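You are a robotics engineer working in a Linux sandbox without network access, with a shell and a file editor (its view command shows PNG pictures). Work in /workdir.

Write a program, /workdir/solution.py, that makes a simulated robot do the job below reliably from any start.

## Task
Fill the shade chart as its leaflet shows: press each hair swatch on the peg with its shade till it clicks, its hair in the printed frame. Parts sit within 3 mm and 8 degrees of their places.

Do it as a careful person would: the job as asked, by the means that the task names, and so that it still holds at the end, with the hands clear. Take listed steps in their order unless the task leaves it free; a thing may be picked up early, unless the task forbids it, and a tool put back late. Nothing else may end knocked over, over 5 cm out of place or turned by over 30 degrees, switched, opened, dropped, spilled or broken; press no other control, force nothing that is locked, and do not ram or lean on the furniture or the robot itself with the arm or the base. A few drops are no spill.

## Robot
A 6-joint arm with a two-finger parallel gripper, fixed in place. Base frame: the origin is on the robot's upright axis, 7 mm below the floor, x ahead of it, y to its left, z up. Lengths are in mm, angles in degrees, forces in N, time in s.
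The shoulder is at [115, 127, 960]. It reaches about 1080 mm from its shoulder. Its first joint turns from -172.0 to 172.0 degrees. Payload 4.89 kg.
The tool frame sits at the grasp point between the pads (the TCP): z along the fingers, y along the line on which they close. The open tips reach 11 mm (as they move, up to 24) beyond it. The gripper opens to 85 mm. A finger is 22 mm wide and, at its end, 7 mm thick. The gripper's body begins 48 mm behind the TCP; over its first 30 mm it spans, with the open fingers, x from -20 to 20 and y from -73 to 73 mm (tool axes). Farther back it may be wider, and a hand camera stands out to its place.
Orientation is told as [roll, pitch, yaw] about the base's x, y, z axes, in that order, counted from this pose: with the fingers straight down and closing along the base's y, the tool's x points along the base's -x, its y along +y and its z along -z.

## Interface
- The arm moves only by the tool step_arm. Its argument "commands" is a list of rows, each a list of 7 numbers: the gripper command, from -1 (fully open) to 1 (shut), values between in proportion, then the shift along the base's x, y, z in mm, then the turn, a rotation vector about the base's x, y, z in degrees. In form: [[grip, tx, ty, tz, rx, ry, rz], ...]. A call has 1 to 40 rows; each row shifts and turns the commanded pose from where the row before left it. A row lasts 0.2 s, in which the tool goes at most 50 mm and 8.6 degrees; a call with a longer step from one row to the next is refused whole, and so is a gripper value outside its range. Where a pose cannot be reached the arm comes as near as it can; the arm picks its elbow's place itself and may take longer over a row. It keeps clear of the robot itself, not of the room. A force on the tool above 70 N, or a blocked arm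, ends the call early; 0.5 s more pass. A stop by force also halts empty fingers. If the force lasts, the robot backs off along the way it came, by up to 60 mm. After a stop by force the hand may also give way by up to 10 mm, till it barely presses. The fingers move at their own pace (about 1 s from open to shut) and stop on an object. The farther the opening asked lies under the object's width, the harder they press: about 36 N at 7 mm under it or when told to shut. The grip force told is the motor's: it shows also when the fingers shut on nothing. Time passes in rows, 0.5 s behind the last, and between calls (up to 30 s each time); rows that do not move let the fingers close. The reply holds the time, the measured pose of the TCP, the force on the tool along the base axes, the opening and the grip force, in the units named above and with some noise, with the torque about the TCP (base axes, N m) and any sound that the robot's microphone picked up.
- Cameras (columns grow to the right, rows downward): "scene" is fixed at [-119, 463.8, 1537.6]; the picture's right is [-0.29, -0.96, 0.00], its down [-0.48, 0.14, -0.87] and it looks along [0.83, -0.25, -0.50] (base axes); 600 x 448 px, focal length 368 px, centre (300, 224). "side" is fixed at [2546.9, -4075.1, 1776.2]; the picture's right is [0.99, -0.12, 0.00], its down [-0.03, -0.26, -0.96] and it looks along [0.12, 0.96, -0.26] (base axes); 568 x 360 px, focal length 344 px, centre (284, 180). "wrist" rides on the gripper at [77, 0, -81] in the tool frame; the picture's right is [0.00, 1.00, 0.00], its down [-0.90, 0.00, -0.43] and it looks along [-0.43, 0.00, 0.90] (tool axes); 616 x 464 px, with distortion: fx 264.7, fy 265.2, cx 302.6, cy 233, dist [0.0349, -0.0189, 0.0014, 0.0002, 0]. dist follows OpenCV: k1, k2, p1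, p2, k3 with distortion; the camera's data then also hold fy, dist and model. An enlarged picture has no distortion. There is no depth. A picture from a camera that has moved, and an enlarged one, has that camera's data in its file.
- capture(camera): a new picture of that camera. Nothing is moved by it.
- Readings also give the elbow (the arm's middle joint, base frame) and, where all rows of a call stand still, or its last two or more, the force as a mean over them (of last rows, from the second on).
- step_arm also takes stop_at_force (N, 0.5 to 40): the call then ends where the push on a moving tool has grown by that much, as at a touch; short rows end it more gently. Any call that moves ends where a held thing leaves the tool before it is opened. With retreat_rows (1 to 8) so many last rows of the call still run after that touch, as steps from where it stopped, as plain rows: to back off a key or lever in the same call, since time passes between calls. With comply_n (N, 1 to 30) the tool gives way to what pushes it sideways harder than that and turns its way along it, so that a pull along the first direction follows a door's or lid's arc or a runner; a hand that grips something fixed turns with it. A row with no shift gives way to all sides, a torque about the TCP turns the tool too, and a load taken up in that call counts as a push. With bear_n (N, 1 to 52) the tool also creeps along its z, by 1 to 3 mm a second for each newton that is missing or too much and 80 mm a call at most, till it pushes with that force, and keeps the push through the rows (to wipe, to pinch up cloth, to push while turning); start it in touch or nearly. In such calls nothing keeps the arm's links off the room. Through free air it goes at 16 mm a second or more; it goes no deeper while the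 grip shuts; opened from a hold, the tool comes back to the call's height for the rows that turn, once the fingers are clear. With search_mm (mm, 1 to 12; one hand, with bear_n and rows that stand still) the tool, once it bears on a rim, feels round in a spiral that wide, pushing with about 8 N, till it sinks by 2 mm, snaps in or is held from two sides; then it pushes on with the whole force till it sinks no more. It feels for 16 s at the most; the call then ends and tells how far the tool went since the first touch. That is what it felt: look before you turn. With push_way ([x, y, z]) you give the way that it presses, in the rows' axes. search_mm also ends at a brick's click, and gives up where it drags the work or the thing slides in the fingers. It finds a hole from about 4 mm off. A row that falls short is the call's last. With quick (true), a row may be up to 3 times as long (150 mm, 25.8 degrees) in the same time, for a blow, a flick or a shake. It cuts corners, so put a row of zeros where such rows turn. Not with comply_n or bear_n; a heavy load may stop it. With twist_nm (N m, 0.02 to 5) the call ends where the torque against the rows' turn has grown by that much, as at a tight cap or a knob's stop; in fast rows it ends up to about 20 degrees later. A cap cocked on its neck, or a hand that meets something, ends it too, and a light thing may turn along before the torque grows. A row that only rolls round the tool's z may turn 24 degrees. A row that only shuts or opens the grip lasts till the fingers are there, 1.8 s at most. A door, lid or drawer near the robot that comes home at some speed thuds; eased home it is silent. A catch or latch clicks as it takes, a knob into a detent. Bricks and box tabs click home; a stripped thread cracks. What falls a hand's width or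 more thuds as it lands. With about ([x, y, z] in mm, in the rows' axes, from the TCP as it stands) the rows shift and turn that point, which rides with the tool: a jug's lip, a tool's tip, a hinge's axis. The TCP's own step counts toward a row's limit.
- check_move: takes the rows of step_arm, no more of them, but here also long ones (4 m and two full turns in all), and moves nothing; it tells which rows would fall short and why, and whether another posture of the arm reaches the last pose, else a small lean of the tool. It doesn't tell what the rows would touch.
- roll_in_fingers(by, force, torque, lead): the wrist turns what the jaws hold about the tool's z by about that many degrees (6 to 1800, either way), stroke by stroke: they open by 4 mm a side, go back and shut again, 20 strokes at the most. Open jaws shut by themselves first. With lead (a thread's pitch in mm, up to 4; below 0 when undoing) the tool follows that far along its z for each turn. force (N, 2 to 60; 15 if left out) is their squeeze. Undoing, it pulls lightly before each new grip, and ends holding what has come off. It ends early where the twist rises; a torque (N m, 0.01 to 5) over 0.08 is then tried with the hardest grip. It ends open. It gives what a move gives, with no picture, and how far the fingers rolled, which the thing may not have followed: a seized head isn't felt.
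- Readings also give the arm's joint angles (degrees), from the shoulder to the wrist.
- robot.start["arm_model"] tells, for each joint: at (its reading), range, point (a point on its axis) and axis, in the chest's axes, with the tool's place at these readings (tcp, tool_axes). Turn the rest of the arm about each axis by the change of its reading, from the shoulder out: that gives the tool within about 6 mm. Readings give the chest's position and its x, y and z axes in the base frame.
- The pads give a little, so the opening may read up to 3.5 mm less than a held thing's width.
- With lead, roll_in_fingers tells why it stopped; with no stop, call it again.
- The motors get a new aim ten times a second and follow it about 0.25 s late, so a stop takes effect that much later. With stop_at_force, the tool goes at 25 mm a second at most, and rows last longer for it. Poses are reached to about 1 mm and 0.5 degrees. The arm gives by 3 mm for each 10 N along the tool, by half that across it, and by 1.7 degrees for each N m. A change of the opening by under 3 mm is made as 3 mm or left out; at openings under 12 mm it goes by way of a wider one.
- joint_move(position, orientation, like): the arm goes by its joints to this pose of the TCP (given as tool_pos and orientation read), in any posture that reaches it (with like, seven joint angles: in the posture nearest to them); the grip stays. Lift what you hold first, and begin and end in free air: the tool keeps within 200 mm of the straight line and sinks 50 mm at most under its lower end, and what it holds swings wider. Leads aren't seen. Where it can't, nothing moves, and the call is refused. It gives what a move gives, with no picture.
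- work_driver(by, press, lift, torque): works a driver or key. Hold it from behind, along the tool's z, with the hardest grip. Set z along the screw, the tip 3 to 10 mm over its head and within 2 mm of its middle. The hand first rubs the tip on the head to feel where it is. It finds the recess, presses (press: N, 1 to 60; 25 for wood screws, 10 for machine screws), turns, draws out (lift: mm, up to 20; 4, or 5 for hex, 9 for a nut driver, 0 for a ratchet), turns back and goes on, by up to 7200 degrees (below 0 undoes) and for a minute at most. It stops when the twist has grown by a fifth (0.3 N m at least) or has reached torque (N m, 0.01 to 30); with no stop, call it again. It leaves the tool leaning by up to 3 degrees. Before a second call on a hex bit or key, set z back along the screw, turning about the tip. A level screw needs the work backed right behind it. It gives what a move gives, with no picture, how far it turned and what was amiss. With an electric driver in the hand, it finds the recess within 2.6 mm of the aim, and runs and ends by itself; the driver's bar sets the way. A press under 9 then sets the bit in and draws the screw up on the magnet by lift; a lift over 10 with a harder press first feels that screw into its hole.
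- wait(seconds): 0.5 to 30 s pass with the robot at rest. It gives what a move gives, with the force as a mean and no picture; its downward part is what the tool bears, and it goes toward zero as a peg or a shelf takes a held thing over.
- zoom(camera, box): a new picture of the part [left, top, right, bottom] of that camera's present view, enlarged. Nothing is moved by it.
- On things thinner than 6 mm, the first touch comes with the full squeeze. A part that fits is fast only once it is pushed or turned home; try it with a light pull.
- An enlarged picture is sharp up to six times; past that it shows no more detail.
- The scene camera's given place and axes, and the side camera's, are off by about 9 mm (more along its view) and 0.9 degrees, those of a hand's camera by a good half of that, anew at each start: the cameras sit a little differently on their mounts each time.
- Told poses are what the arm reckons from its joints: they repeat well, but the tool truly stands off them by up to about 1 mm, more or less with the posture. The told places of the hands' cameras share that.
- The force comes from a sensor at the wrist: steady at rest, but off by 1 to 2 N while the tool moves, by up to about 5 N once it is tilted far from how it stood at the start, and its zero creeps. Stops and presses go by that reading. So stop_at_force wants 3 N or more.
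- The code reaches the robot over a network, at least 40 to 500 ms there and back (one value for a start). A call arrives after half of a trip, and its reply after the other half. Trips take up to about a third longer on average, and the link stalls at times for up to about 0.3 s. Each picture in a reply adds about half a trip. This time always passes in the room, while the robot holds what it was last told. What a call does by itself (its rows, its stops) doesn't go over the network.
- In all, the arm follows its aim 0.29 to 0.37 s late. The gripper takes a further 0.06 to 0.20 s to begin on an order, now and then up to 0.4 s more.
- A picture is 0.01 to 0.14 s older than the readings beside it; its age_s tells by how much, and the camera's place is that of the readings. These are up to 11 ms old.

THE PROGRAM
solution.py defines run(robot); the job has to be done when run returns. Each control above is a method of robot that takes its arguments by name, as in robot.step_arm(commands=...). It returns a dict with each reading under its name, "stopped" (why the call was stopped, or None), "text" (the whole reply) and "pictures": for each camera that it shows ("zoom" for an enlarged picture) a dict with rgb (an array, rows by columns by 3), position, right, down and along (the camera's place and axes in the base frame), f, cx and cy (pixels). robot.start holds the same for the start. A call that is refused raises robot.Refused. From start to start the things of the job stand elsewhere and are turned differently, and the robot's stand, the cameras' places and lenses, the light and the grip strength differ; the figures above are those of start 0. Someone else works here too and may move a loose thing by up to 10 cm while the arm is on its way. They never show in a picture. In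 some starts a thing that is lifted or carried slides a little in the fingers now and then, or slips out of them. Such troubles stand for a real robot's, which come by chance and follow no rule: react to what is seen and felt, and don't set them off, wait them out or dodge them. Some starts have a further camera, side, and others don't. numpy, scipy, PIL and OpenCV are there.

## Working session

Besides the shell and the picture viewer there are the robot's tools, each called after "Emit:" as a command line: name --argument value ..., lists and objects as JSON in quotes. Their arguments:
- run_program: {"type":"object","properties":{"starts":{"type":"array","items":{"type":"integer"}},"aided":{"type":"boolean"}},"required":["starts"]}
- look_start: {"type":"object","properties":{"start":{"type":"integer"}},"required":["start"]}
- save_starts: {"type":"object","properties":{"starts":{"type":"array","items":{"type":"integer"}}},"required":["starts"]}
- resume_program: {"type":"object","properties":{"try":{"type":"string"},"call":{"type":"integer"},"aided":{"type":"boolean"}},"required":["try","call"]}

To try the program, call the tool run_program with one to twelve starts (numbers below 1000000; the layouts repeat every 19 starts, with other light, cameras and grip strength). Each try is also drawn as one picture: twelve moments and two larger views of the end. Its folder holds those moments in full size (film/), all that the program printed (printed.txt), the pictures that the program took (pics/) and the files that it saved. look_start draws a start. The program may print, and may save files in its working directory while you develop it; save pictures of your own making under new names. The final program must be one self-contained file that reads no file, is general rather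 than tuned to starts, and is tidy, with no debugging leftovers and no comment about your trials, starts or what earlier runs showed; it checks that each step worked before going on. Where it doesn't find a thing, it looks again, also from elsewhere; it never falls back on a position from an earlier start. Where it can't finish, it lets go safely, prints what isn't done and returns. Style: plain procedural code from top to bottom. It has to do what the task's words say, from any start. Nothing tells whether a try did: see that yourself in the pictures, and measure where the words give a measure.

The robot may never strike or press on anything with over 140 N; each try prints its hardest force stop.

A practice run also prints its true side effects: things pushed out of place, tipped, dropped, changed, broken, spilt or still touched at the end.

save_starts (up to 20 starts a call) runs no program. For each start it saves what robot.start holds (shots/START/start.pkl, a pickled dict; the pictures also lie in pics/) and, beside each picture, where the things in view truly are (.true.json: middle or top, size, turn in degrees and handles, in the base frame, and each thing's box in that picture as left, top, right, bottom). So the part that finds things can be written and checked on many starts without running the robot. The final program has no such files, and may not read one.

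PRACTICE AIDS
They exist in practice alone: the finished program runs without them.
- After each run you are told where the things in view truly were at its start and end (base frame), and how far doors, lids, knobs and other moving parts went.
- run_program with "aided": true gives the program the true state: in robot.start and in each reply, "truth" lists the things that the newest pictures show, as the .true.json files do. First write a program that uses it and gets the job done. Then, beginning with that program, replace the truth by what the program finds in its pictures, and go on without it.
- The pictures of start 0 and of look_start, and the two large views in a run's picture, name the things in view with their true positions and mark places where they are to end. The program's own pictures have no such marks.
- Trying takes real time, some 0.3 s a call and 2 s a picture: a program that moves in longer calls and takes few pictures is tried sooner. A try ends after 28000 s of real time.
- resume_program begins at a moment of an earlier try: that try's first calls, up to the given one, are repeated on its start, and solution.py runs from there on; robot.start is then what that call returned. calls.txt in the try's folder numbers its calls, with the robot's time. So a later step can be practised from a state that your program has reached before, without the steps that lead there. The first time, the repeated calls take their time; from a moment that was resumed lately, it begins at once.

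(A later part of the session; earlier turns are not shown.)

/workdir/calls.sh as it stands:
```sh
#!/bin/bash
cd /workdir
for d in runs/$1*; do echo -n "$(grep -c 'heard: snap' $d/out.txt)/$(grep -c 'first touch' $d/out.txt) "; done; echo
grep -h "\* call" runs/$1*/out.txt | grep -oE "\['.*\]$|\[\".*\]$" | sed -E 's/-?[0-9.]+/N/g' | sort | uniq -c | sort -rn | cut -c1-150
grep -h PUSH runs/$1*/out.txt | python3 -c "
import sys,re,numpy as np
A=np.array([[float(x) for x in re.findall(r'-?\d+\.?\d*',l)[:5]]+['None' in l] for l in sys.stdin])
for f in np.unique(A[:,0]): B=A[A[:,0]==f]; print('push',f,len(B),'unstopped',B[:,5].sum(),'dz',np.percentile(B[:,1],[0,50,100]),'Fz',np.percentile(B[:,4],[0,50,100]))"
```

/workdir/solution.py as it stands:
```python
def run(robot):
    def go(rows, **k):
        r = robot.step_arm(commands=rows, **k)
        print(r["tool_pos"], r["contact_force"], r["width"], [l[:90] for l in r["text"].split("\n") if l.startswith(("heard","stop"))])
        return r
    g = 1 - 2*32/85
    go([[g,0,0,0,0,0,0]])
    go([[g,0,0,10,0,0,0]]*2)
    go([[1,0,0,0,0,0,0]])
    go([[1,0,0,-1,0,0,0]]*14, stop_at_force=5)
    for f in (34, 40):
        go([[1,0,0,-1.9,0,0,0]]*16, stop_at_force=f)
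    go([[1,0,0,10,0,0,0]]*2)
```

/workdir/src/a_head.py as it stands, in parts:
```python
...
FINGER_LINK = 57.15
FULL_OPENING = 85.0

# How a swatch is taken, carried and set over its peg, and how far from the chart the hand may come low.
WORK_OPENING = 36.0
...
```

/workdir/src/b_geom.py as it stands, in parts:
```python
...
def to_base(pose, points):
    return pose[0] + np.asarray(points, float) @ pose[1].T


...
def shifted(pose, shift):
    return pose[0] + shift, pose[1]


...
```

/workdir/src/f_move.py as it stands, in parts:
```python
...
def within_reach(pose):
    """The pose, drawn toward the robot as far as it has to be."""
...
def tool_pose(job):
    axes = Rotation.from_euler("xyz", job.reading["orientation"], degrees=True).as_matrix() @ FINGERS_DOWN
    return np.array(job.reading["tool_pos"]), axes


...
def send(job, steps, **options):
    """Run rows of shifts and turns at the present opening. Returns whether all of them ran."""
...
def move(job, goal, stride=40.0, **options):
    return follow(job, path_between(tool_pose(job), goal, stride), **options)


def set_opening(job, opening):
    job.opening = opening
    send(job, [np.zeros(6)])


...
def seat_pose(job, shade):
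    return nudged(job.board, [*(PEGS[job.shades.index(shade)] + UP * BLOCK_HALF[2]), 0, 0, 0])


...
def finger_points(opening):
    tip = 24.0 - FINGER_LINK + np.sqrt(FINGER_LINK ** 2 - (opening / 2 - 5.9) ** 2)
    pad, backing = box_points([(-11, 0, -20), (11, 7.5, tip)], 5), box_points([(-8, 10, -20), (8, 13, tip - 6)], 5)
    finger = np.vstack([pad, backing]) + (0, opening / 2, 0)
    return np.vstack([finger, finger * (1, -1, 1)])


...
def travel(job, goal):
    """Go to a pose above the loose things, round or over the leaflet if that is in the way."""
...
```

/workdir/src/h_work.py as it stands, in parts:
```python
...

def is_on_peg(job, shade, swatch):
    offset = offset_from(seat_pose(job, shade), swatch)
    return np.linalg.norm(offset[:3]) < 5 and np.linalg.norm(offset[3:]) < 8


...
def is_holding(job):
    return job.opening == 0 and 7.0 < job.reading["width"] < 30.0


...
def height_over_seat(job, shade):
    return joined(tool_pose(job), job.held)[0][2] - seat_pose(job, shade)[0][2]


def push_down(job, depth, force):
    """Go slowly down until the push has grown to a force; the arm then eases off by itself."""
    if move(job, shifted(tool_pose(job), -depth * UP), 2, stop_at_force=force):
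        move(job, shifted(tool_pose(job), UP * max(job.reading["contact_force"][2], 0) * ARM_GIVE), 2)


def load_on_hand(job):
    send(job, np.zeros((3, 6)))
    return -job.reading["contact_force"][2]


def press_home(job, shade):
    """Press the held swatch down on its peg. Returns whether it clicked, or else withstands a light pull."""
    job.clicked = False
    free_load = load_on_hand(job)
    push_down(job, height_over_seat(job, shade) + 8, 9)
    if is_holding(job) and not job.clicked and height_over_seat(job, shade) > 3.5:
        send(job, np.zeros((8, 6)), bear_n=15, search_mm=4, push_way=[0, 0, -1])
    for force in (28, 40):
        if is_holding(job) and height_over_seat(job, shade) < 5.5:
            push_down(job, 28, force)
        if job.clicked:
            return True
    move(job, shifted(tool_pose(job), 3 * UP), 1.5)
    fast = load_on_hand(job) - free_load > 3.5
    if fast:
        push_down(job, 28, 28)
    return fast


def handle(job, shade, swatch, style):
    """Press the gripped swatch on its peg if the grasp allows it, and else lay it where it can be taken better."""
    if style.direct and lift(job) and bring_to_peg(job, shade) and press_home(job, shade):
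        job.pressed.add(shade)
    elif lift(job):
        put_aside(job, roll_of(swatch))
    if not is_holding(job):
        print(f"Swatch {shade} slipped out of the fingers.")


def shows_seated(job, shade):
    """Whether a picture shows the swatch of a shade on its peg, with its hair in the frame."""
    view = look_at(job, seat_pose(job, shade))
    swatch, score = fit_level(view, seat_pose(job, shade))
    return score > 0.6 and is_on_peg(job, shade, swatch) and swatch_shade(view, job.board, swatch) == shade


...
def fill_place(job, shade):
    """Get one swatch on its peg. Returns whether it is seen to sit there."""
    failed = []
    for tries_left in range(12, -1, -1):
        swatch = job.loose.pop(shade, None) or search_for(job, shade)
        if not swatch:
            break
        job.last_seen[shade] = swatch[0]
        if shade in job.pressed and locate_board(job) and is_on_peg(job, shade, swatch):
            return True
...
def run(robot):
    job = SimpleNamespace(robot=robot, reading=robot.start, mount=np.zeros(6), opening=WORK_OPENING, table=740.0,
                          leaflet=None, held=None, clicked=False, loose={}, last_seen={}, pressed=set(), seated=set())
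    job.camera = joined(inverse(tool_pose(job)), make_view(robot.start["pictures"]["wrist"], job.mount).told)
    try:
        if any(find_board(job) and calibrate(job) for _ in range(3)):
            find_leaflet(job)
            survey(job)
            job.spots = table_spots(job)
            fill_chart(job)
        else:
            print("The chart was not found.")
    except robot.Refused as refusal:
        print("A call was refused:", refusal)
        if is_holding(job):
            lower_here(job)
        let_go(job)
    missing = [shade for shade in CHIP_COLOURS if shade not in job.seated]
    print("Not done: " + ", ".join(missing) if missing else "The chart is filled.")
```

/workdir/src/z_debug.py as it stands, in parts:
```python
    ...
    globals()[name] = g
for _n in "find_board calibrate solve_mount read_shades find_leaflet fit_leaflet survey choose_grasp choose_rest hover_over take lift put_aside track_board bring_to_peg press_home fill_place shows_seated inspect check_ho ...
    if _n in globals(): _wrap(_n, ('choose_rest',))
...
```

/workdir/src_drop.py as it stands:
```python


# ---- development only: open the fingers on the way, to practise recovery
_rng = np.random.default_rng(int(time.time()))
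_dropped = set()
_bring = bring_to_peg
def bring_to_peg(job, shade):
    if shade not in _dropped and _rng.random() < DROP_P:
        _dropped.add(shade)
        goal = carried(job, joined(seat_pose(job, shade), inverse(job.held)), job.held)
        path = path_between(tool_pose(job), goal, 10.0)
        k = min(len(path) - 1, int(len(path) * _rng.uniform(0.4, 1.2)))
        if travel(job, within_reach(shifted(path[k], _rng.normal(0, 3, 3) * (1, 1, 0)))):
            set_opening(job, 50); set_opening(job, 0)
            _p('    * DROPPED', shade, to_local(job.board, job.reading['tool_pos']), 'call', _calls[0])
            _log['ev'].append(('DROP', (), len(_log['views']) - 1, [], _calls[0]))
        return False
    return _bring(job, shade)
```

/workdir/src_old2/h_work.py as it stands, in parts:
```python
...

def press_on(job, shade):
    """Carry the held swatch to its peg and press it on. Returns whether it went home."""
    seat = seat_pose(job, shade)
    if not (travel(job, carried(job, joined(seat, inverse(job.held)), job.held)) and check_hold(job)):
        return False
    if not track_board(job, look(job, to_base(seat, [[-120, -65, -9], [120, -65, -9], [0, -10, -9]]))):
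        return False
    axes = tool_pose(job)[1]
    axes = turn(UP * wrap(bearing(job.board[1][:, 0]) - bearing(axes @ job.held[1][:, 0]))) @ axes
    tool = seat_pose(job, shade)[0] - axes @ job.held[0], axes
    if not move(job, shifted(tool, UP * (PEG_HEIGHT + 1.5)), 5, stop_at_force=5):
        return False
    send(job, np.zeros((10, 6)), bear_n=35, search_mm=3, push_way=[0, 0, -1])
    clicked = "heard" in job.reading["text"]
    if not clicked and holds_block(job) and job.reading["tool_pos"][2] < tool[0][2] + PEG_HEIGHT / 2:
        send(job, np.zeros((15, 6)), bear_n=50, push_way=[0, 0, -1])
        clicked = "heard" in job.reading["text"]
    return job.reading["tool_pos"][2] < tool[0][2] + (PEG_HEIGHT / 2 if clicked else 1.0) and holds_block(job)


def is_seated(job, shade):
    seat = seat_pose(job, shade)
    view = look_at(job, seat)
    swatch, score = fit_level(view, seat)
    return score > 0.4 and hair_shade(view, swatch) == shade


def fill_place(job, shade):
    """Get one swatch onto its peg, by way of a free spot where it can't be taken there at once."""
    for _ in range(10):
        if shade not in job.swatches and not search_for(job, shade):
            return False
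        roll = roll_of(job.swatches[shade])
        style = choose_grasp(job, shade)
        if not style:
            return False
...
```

```bash
cd /workdir && cat build.sh && grep -n "pressed\|load_on_hand\|press_home" src/*.py | cut -c1-150 && python3 - <<'E'
import re,glob
f=[p for p in glob.glob('src/*.py') if 'def press_home' in open(p).read()][0]
s=open(f).read()
a=s.index('def load_on_hand'); b=s.index('def handle(')
s=s[:a]+'''def press_on(job, shade):
    """Press the held swatch on its peg, as hard as the pads can without sliding. Returns whether it went on."""
    job.clicked = False
    push_down(job, height_over_seat(job, shade) + 8, 9)
    if is_holding(job) and not job.clicked and height_over_seat(job, shade) > 3.5:
        send(job, np.zeros((8, 6)), bear_n=15, search_mm=4, push_way=[0, 0, -1])
    entered = is_holding(job) and height_over_seat(job, shade) < 5.5
    if entered:
        push_down(job, 28, float(np.clip(PAD_FRICTION * job.reading["gripper_force"], 15, 30)))
    return entered or job.clicked


def click_home(job, shade):
    """Press with the shut fingertips on a swatch that is on its peg but has not clicked. Returns whether it has."""
    press = job.pressed[shade]
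    if press.clicked:
        return True
    tips = finger_points(0) @ press.axes.T
    tip = tips[tips[:, 2] < tips[:, 2].min() + 1.5].mean(axis=0)
    on_block = to_base(seat_pose(job, shade), UP * BLOCK_HALF[2]) - tip, press.axes
    above = within_reach(shifted(on_block, CARRY_HEIGHT * UP))
    job.clicked = False
    set_opening(job, 0)
    if travel(job, above) and move(job, shifted(on_block, 8 * UP), 5, stop_at_force=5):
        move(job, shifted(on_block, -5 * UP), 1, stop_at_force=5)
        push_down(job, 32, 40)
        if not job.clicked:
            send(job, np.zeros((15, 6)), bear_n=50, push_way=[0, 0, -1])
    move(job, above, 10)
    job.opening = WORK_OPENING
    press.clicked = job.clicked
    return press.clicked


'''+s[b:]
open(f,'w').write(s)
def sub(old,new):
    n=0
    for p in glob.glob('src/*.py'):
        t=open(p).read()
        if old in t: n+=t.count(old); open(p,'w').write(t.replace(old,new))
    print(n,old[:50])
sub('''and press_home(job, shade):
        job.pressed.add(shade)''','''and press_on(job, shade):
        job.pressed[shade] = SimpleNamespace(axes=tool_pose(job)[1], clicked=job.clicked)''')
sub('''is_on_peg(job, shade, swatch):
            return True
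        job.pressed.discard(shade)''','''is_on_peg(job, shade, swatch):
            return click_home(job, shade)
        job.pressed.pop(shade, None)''')
sub('''shows_seated(job, shade):
            return True''','''shows_seated(job, shade):
            return click_home(job, shade)''')
sub('Returns whether it is seen to sit there."""','Returns whether it is seen to sit there and has clicked."""')
sub('pressed=set()','pressed={}')
sub('FULL_OPENING = 85.0\n','FULL_OPENING = 85.0\nPAD_FRICTION = 0.75\n')
sub('bring_to_peg press_home ','bring_to_peg press_on click_home ')
E
./build.sh && sed -i 's/float(np.clip(PAD_FRICTION \* job.reading\["gripper_force"\], 15, 30))/10/' solution.py && grep -n "push_down(job, 28" solution.py && python3 -m py_compile solution.py
```

```text
#!/bin/bash
cd /workdir
if [ "$1" = final ]; then cat src/[a-y]_*.py > solution.py; else cat src/[a-z]_*.py > solution.py; fi
if [ "$1" = drop ]; then cat src_drop.py >> solution.py; echo "DROP_P = ${2:-1}" >> solution.py; fi
if [ "$1" = exp ]; then cat src_exp.py >> solution.py; fi
python3 -c "import solution" && wc -l solution.py
src/h_work.py:83:    """The best way to take a swatch, or None. With a direct grasp it can also be pressed on its peg."""
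src/h_work.py:273:def load_on_hand(job):
src/h_work.py:278:def press_home(job, shade):
src/h_work.py:281:    free_load = load_on_hand(job)
src/h_work.py:291:    fast = load_on_hand(job) - free_load > 3.5
src/h_work.py:299:    if style.direct and lift(job) and bring_to_peg(job, shade) and press_home(job, shade):
src/h_work.py:300:        job.pressed.add(shade)
src/h_work.py:324:        if shade in job.pressed and locate_board(job) and is_on_peg(job, shade, swatch):
src/h_work.py:326:        job.pressed.discard(shade)
src/h_work.py:349:        if shade in job.pressed and shows_seated(job, shade):
src/h_work.py:379:                          leaflet=None, held=None, clicked=False, loose={}, last_seen={}, pressed=set(), seated=set())
src/z_debug.py:37:for _n in "find_board calibrate solve_mount read_shades find_leaflet fit_leaflet survey choose_grasp choose_rest hover_over take lif
1 and press_home(job, shade):
        job.pressed.ad
1 is_on_peg(job, shade, swatch):
            return 
1 shows_seated(job, shade):
            return True
1 Returns whether it is seen to sit there."""
1 pressed=set()
1 FULL_OPENING = 85.0

1 bring_to_peg press_home 
1418 solution.py
1228:        push_down(job, 28, 10)
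```

Emit:
run_program --starts '[134,131,125,12]'

```text
start 134: the program ran to its end; ended at 530 s after 290 calls; force stops 0; side effects: none; picture: runs/036_start134/film.png
truly, at the start (base frame, mm): shade chart board middle [434.0, 782.0, 754.0], turned -3.0 degrees; hair swatch middle [707.0, 696.0, 751.0], turned 61.0 degrees; hair swatch middle [163.0, 886.0, 751.0], turned -45.0 degrees; hair swatch middle [557.0, 604.0, 751.0], turned 45.0 degrees; hair swatch middle [231.0, 661.0, 751.0], turned -129.0 degrees; hair swatch middle [347.0, 634.0, 751.0], turned 76.0 degrees; hair swatch middle [479.0, 579.0, 751.0], turned 172.0 degrees; hair swatch middle [152.0, 787.0, 751.0], turned 123.0 degrees; hair swatch middle [153.0, 630.0, 751.0], turned -29.0 degrees; hair swatch middle [689.0, 595.0, 751.0], turned 133.0 degrees; hair swatch middle [293.0, 574.0, 751.0], turned 59.0 degrees
truly, at the end (base frame, mm): shade chart board middle [434.0, 782.0, 754.0], turned -3.0 degrees; hair swatch middle [336.0, 824.0, 766.0], turned -3.0 degrees; hair swatch middle [386.0, 822.0, 766.0], turned -2.0 degrees; hair swatch middle [436.0, 819.0, 766.0], turned -2.0 degrees; hair swatch middle [485.0, 816.0, 766.0], turned -4.0 degrees; hair swatch middle [535.0, 814.0, 766.0], turned -3.0 degrees; hair swatch middle [331.0, 728.0, 766.0], turned -3.0 degrees; hair swatch middle [381.0, 726.0, 766.0], turned -3.0 degrees; hair swatch middle [431.0, 723.0, 766.0], turned -3.0 degrees; hair swatch middle [481.0, 720.0, 766.0], turned -3.0 degrees; hair swatch middle [530.0, 718.0, 766.0], turned -3.0 degrees; shade chart leaflet middle [438.0, 1022.0, 875.0], turned -1.0 degrees
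The chart is filled.

start 131: the program ran to its end; ended at 514 s after 312 calls; force stops 0; side effects: none; picture: runs/036_start131/film.png
truly, at the start (base frame, mm): shade chart board middle [707.0, 438.0, 760.0], turned -40.0 degrees; hair swatch middle [914.0, 387.0, 758.0], turned 124.0 degrees; hair swatch middle [463.0, 399.0, 758.0], turned 10.0 degrees; hair swatch middle [864.0, 133.0, 758.0], turned 112.0 degrees; hair swatch middle [599.0, 606.0, 758.0], turned 125.0 degrees; hair swatch middle [602.0, 307.0, 758.0], turned 146.0 degrees; hair swatch middle [1007.0, 344.0, 758.0], turned 85.0 degrees; hair swatch middle [527.0, 323.0, 758.0], turned 17.0 degrees; hair swatch middle [380.0, 453.0, 758.0], turned -91.0 degrees; hair swatch middle [859.0, 268.0, 758.0], turned 170.0 degrees; hair swatch middle [520.0, 628.0, 758.0], turned -45.0 degrees
truly, at the end (base frame, mm): shade chart board middle [707.0, 438.0, 760.0], turned -40.0 degrees; hair swatch middle [654.0, 530.0, 772.0], turned -39.0 degrees; hair swatch middle [692.0, 498.0, 772.0], turned -40.0 degrees; hair swatch middle [731.0, 466.0, 772.0], turned -39.0 degrees; hair swatch middle [769.0, 434.0, 772.0], turned -39.0 degrees; hair swatch middle [808.0, 402.0, 772.0], turned -38.0 degrees; hair swatch middle [592.0, 457.0, 772.0], turned -40.0 degrees; hair swatch middle [631.0, 424.0, 772.0], turned -39.0 degrees; hair swatch middle [670.0, 392.0, 772.0], turned -39.0 degrees; hair swatch middle [708.0, 361.0, 772.0], turned -40.0 degrees; hair swatch middle [746.0, 329.0, 772.0], turned -40.0 degrees; shade chart leaflet middle [855.0, 630.0, 882.0], turned -38.0 degrees
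Swatch 10P slipped out of the fingers.
Swatch 7R slipped out of the fingers.
The chart is filled.

start 125: the program ran to its end; ended at 675 s after 395 calls; force stops 0; side effects: none; picture: runs/036_start125/film.png
truly, at the start (base frame, mm): shade chart board middle [246.0, 675.0, 748.0], turned 96.0 degrees; hair swatch middle [440.0, 737.0, 746.0], turned -17.0 degrees; hair swatch middle [-17.0, 754.0, 746.0], turned -162.0 degrees; hair swatch middle [76.0, 598.0, 746.0], turned 96.0 degrees; hair swatch middle [-31.0, 629.0, 746.0], turned -161.0 degrees; hair swatch middle [61.0, 762.0, 746.0], turned 31.0 degrees; hair swatch middle [14.0, 524.0, 746.0], turned 16.0 degrees
truly, at the end (base frame, mm): shade chart board middle [246.0, 675.0, 748.0], turned 96.0 degrees; hair swatch middle [220.0, 572.0, 760.0], turned 96.0 degrees; hair swatch middle [215.0, 622.0, 760.0], turned 98.0 degrees; hair swatch middle [209.0, 671.0, 760.0], turned 95.0 degrees; hair swatch middle [204.0, 721.0, 760.0], turned 98.0 degrees; hair swatch middle [199.0, 771.0, 760.0], turned 96.0 degrees; hair swatch middle [316.0, 582.0, 760.0], turned 97.0 degrees; hair swatch middle [310.0, 632.0, 760.0], turned 97.0 degrees; hair swatch middle [305.0, 681.0, 760.0], turned 96.0 degrees; hair swatch middle [299.0, 731.0, 760.0], turned 96.0 degrees; hair swatch middle [294.0, 781.0, 760.0], turned 96.0 degrees; shade chart leaflet middle [212.0, 984.0, 870.0], turned 5.0 degrees
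Swatch 1N slipped out of the fingers.
The grip on swatch 6C missed.
Swatch 10P slipped out of the fingers.
Swatch 10P slipped out of the fingers.
Swatch BLUE slipped out of the fingers.
The chart is filled.

start 12: the program ran to its end; ended at 555 s after 308 calls; force stops 0; side effects: none; picture: runs/036_start12/film.png
truly, at the start (base frame, mm): shade chart board middle [390.0, 766.0, 751.0], turned -8.0 degrees; hair swatch middle [153.0, 971.0, 749.0], turned 69.0 degrees; hair swatch middle [485.0, 575.0, 749.0], turned -99.0 degrees; hair swatch middle [262.0, 586.0, 749.0], turned 58.0 degrees; hair swatch middle [349.0, 586.0, 749.0], turned -94.0 degrees; hair swatch middle [165.0, 797.0, 749.0], turned 177.0 degrees; hair swatch middle [182.0, 686.0, 749.0], turned 155.0 degrees; hair swatch middle [583.0, 679.0, 749.0], turned -172.0 degrees; hair swatch middle [184.0, 888.0, 749.0], turned -10.0 degrees
truly, at the end (base frame, mm): shade chart board middle [391.0, 764.0, 751.0], turned -7.0 degrees; hair swatch middle [296.0, 813.0, 763.0], turned -8.0 degrees; hair swatch middle [347.0, 807.0, 763.0], turned -6.0 degrees; hair swatch middle [396.0, 800.0, 763.0], turned -6.0 degrees; hair swatch middle [445.0, 794.0, 763.0], turned -7.0 degrees; hair swatch middle [495.0, 787.0, 763.0], turned -7.0 degrees; hair swatch middle [284.0, 718.0, 763.0], turned -8.0 degrees; hair swatch middle [334.0, 712.0, 763.0], turned -7.0 degrees; hair swatch middle [383.0, 705.0, 763.0], turned -8.0 degrees; hair swatch middle [432.0, 699.0, 763.0], turned -8.0 degrees; hair swatch middle [482.0, 692.0, 763.0], turned -7.0 degrees; shade chart leaflet middle [439.0, 998.0, 873.0], turned -6.0 degrees
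The chart is filled.
```

```bash
cd /workdir && ./calls.sh 036; grep -h "click_home" runs/036*/out.txt | awk '{print $4}' | sort | uniq -c; grep -h -B2 "PUSH 40" runs/036*/out.txt | grep "call" | cut -c1-125 | awk 'NR%2==0' | head -40; grep -h "heard: pop" runs/036*/out.txt | cut -c1-200
```

```text
10/1 10/1 10/0 10/0 
    114 ["stopped in row N: the force on the tool changed by as much as was asked; the commanded pose now lies on the row's line, as far along as the 
     40 ['heard: snap', "stopped in row N: the force on the tool changed by as much as was asked; the commanded pose now lies on the row's line, as fa
      6 ['stopped in row N: the held thing left the tool; the commanded pose is now the measured one']
      2 ['the tool went since the first touch: [N, N, N]', 'stopped in row N: it sank and bears again, or is held from two sides; the commanded pose i
push 9.0 40 unstopped 0.0 dz [-9.3 -8.3 -3.4] Fz [-8.5  1.   1.8]
push 10.0 40 unstopped 0.0 dz [-1.6  0.   0. ] Fz [-2.8  1.1  2. ]
push 40.0 37 unstopped 0.0 dz [-1.5 -1.2 -0.9] Fz [2.2 4.1 5.2]
     40 True
    * call 82 149.0 [300.1, 842.3, 796.4] [0.0, 1.4, 82.3] [-0.6, -0.6, 3.1] 0.0 18.5 ['heard: snap', "stopped in row 14: the
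    * call 122 222.2 [350.5, 835.3, 796.4] [-0.3, 1.3, 82.3] [-0.9, -0.1, 3.7] 0.0 21.7 ['heard: snap', "stopped in row 14: t
    * call 144 261.8 [398.8, 828.6, 796.4] [-0.5, 1.0, 82.0] [-0.6, -0.9, 3.5] 0.0 22.2 ['heard: snap', "stopped in row 15: t
    * call 166 299.9 [448.2, 820.6, 796.4] [0.1, -1.1, 81.9] [0.7, 0.2, 3.3] 0.0 19.2 ['heard: snap', "stopped in row 16: the
    * call 188 339.2 [497.9, 814.8, 797.0] [-0.3, -4.1, 81.9] [-0.9, -1.5, 4.1] 0.0 18.9 ['heard: snap', "stopped in row 16: 
    * call 210 384.4 [285.5, 746.8, 796.4] [-0.1, 1.2, 82.0] [0.1, -0.9, 4.8] 0.0 18.7 ['heard: snap', "stopped in row 13: th
    * call 233 435.4 [335.9, 740.7, 796.2] [0.0, 0.7, 82.7] [0.1, 0.3, 4.3] 0.0 18.2 ['heard: snap', "stopped in row 13: the 
    * call 255 477.8 [385.9, 731.1, 796.4] [-0.1, 1.5, 82.3] [-0.5, -0.6, 4.1] 0.0 19.2 ['heard: snap', "stopped in row 13: t
    * call 293 545.4 [485.8, 718.8, 796.8] [-0.1, -4.0, 82.4] [-0.1, -0.5, 3.4] 0.0 19.0 ['heard: snap', "stopped in row 14: 
    * call 79 127.6 [194.5, 569.3, 793.3] [-0.1, 1.4, -173.5] [0.4, 0.3, 4.8] 0.0 30.3 ['heard: snap', "stopped in row 11: th
    * call 101 173.7 [189.9, 619.5, 793.5] [-0.2, 1.3, -173.5] [-0.2, 0.2, 4.2] 0.0 29.3 ['heard: snap', "stopped in row 11: 
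    * call 158 268.9 [184.4, 668.9, 793.3] [0.1, 0.7, -173.8] [0.3, 0.4, 5.2] 0.0 30.1 ['heard: snap', "stopped in row 12: th
    * call 180 301.9 [177.3, 718.8, 793.4] [-0.1, 1.6, -173.4] [-0.4, -1.3, 4.1] 0.0 30.0 ['heard: snap', "stopped in row 12:
    * call 254 445.8 [173.1, 768.6, 793.7] [-0.1, 4.4, -174.0] [0.8, 0.3, 4.4] 0.0 30.4 ['heard: snap', "stopped in row 13: t
    * call 278 493.3 [289.8, 579.9, 793.3] [0.1, 1.6, -173.0] [0.1, -0.3, 4.5] 0.0 29.4 ['heard: snap', "stopped in row 12: t
    * call 300 538.0 [284.6, 629.9, 793.2] [-0.1, 1.9, -173.3] [-0.5, -1.4, 4.7] 0.0 29.9 ['heard: snap', "stopped in row 12:
    * call 322 572.5 [278.4, 679.0, 793.3] [0.1, 1.8, -173.7] [0.3, -0.3, 3.9] 0.0 30.4 ['heard: snap', "stopped in row 12: t
    * call 358 630.1 [274.0, 728.8, 793.0] [-0.3, 0.8, -173.8] [0.7, -0.2, 4.4] 0.0 31.0 ['heard: snap', "stopped in row 13: 
    * call 380 665.6 [268.4, 778.1, 793.2] [-0.3, 1.9, -173.5] [-0.1, -2.3, 4.7] 0.0 31.7 ['heard: snap', "stopped in row 13:
    * call 63 101.8 [670.6, 551.8, 805.3] [-0.3, 1.3, 50.3] [-1.1, 0.0, 4.6] 0.0 30.8 ['heard: snap', "stopped in row 13: the
    * call 85 136.3 [709.9, 518.1, 805.6] [0.1, 1.7, 50.3] [-1.1, -0.3, 4.1] 0.0 29.3 ['heard: snap', "stopped in row 14: the
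    * call 107 179.7 [748.9, 487.2, 805.7] [-0.1, 1.3, 50.2] [-0.1, 0.9, 4.4] 0.0 29.3 ['heard: snap', "stopped in row 14: th
    * call 129 219.8 [786.5, 454.6, 805.6] [-0.2, 1.5, 50.3] [-2.3, -0.8, 4.9] 0.0 29.4 ['heard: snap', "stopped in row 14: t
    * call 166 293.0 [824.2, 422.8, 805.5] [0.2, 1.3, 50.1] [0.6, 0.4, 3.2] 0.0 29.0 ['heard: snap', "stopped in row 15: the 
    * call 206 366.2 [610.0, 477.3, 805.4] [-0.1, 1.3, 50.2] [-0.4, 0.1, 5.0] 0.0 28.7 ['heard: snap', "stopped in row 12: th
    * call 259 445.2 [686.4, 413.3, 805.5] [-0.2, 2.1, 50.4] [-0.6, -0.1, 4.5] 0.0 28.5 ['heard: snap', "stopped in row 13: t
    * call 281 484.5 [725.2, 380.8, 805.5] [-0.3, 1.8, 50.1] [-0.5, -1.1, 4.4] 0.0 31.8 ['heard: snap', "stopped in row 13: t
    * call 77 145.8 [337.7, 850.4, 800.0] [0.2, 1.2, 87.0] [-0.9, -0.4, 2.9] 0.0 29.5 ['heard: snap', "stopped in row 14: the
    * call 99 184.2 [388.2, 847.0, 799.9] [-0.2, -1.1, 87.0] [-0.2, -0.1, 2.2] 0.0 29.5 ['heard: snap', "stopped in row 16: t
    * call 121 223.2 [438.9, 845.8, 800.4] [-0.2, -4.4, 87.2] [0.1, 1.6, 3.8] 0.0 28.1 ['heard: snap', "stopped in row 16: th
    * call 143 266.7 [487.9, 846.4, 801.3] [-0.4, -10.3, 87.2] [0.8, 0.0, 2.7] 0.0 29.2 ['heard: snap', "stopped in row 16: t
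    * call 165 307.4 [537.6, 842.4, 801.5] [-0.5, -13.4, 87.2] [0.8, 1.1, 3.2] 0.0 28.8 ['heard: snap', "stopped in row 16: t
    * call 187 353.2 [332.7, 755.2, 799.9] [-0.3, 2.0, 87.2] [0.3, -1.2, 4.3] 0.0 29.3 ['heard: snap', "stopped in row 14: th
    * call 209 395.6 [383.5, 752.3, 799.9] [-0.1, 1.8, 86.9] [-0.5, -0.3, 3.4] 0.0 28.2 ['heard: snap', "stopped in row 14: t
    * call 231 434.2 [432.9, 750.0, 800.1] [0.1, 1.9, 87.1] [-1.0, -0.7, 3.1] 0.0 27.9 ['heard: snap', "stopped in row 14: th
    * call 253 481.8 [483.4, 746.9, 800.0] [-0.2, 1.8, 86.6] [-0.2, 0.3, 2.9] 0.0 27.5 ['heard: snap', "stopped in row 14: th
    * call 275 520.0 [532.4, 743.9, 799.8] [-0.1, 1.8, 87.0] [-0.4, -0.9, 2.8] 0.0 27.5 ['heard: snap', "stopped in row 15: t
```

```bash
cd /workdir && sed -i 's/push_down(job, 32, 40)/push_down(job, 36, 40)/' src/h_work.py && cat > solution.py <<'E'
def run(robot):
    def go(rows, **k):
        r = robot.step_arm(commands=rows, **k)
        print(r["time_s"], r["tool_pos"], r["contact_force"], [l[:110] for l in r["text"].split("\n") if l.startswith(("heard","stop","mean"))])
    go([[1.0,0,0,0,0,0,0]]*15, bear_n=50, push_way=[0,0,-1])
    go([[1.0,0,0,9,0,0,0]]*5)
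E
```

```text
(no output)
```

Emit:
resume_program --try "036_start134" --call 165

```text
start 134: the program ran to its end; ended at 313 s after 2 calls; force stops 0; side effects: none; picture: runs/037_start134/film.png
truly, at the start (base frame, mm): shade chart board middle [434.0, 782.0, 754.0], turned -3.0 degrees; hair swatch middle [707.0, 696.0, 751.0], turned 61.0 degrees; hair swatch middle [163.0, 886.0, 751.0], turned -45.0 degrees; hair swatch middle [557.0, 604.0, 751.0], turned 45.0 degrees; hair swatch middle [231.0, 661.0, 751.0], turned -129.0 degrees; hair swatch middle [347.0, 634.0, 751.0], turned 76.0 degrees; hair swatch middle [479.0, 579.0, 751.0], turned 172.0 degrees; hair swatch middle [152.0, 787.0, 751.0], turned 123.0 degrees; hair swatch middle [153.0, 630.0, 751.0], turned -29.0 degrees; hair swatch middle [689.0, 595.0, 751.0], turned 133.0 degrees; hair swatch middle [293.0, 574.0, 751.0], turned 59.0 degrees
truly, at the end (base frame, mm): shade chart board middle [434.0, 782.0, 754.0], turned -3.0 degrees; hair swatch middle [336.0, 824.0, 766.0], turned -3.0 degrees; hair swatch middle [386.0, 822.0, 766.0], turned -2.0 degrees; hair swatch middle [436.0, 819.0, 766.0], turned -2.0 degrees; hair swatch middle [485.0, 816.0, 766.0], turned -4.0 degrees; hair swatch middle [535.0, 814.0, 766.0], turned -3.0 degrees; hair swatch middle [479.0, 579.0, 751.0], turned 172.0 degrees; hair swatch middle [152.0, 787.0, 751.0], turned 123.0 degrees; hair swatch middle [153.0, 630.0, 751.0], turned -29.0 degrees; hair swatch middle [689.0, 595.0, 751.0], turned 133.0 degrees; hair swatch middle [293.0, 574.0, 751.0], turned 59.0 degrees; shade chart leaflet middle [438.0, 1022.0, 875.0], turned -1.0 degrees
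311.3 [537.2, 842.3, 801.4] [-6.9, -7.8, 49.9] ['mean force: [-5.67, -6.46, 41.49]']
313.1 [537.3, 842.4, 813.9] [0.4, -0.5, -0.5] []
```

```bash
cd /workdir && python3 - <<'E'
p='src/h_work.py'; s=open(p).read()
old='''            send(job, np.zeros((15, 6)), bear_n=50, push_way=[0, 0, -1])
'''
assert s.count(old)==1
open(p,'w').write(s.replace(old,old+'''            move(job, shifted(tool_pose(job), 35 * UP), 10)  # unloads the arm
'''))
E
./build.sh final && awk 'length>120' solution.py | wc -l && grep -n -i -E "debug|open\(|inject|pickle|np\.save|imwrite|load_on_hand|press_home" solution.py; sed -n '/^def push_down/,/^def shows_seated/p' solution.py; cp solution.py final_v3.py
```

```text
1353 solution.py
0
def push_down(job, depth, force):
    """Go slowly down until the push has grown to a force; the arm then eases off by itself."""
    if move(job, shifted(tool_pose(job), -depth * UP), 2, stop_at_force=force):
        move(job, shifted(tool_pose(job), UP * max(job.reading["contact_force"][2], 0) * ARM_GIVE), 2)


def press_on(job, shade):
    """Press the held swatch on its peg, as hard as the pads can without sliding. Returns whether it went on."""
    job.clicked = False
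    push_down(job, height_over_seat(job, shade) + 8, 9)
    if is_holding(job) and not job.clicked and height_over_seat(job, shade) > 3.5:
        send(job, np.zeros((8, 6)), bear_n=15, search_mm=4, push_way=[0, 0, -1])
    entered = is_holding(job) and height_over_seat(job, shade) < 5.5
    if entered:
        push_down(job, 28, float(np.clip(PAD_FRICTION * job.reading["gripper_force"], 15, 30)))
    return entered or job.clicked


def click_home(job, shade):
    """Press with the shut fingertips on a swatch that is on its peg but has not clicked. Returns whether it has."""
    press = job.pressed[shade]
    if press.clicked:
        return True
    tips = finger_points(0) @ press.axes.T
    tip = tips[tips[:, 2] < tips[:, 2].min() + 1.5].mean(axis=0)
    on_block = to_base(seat_pose(job, shade), UP * BLOCK_HALF[2]) - tip, press.axes
    above = within_reach(shifted(on_block, CARRY_HEIGHT * UP))
    job.clicked = False
    set_opening(job, 0)
    if travel(job, above) and move(job, shifted(on_block, 8 * UP), 5, stop_at_force=5):
        move(job, shifted(on_block, -5 * UP), 1, stop_at_force=5)
        push_down(job, 36, 40)
        if not job.clicked:
            send(job, np.zeros((15, 6)), bear_n=50, push_way=[0, 0, -1])
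            move(job, shifted(tool_pose(job), 35 * UP), 10)  # unloads the arm
    move(job, above, 10)
    job.opening = WORK_OPENING
    press.clicked = job.clicked
    return press.clicked


def handle(job, shade, swatch, style):
    """Press the gripped swatch on its peg if the grasp allows it, and else lay it where it can be taken better."""
    if style.direct and lift(job) and bring_to_peg(job, shade) and press_on(job, shade):
        job.pressed[shade] = SimpleNamespace(axes=tool_pose(job)[1], clicked=job.clicked)
    elif lift(job):
        put_aside(job, roll_of(swatch))
    if not is_holding(job):
        print(f"Swatch {shade} slipped out of the fingers.")


def shows_seated(job, shade):
```

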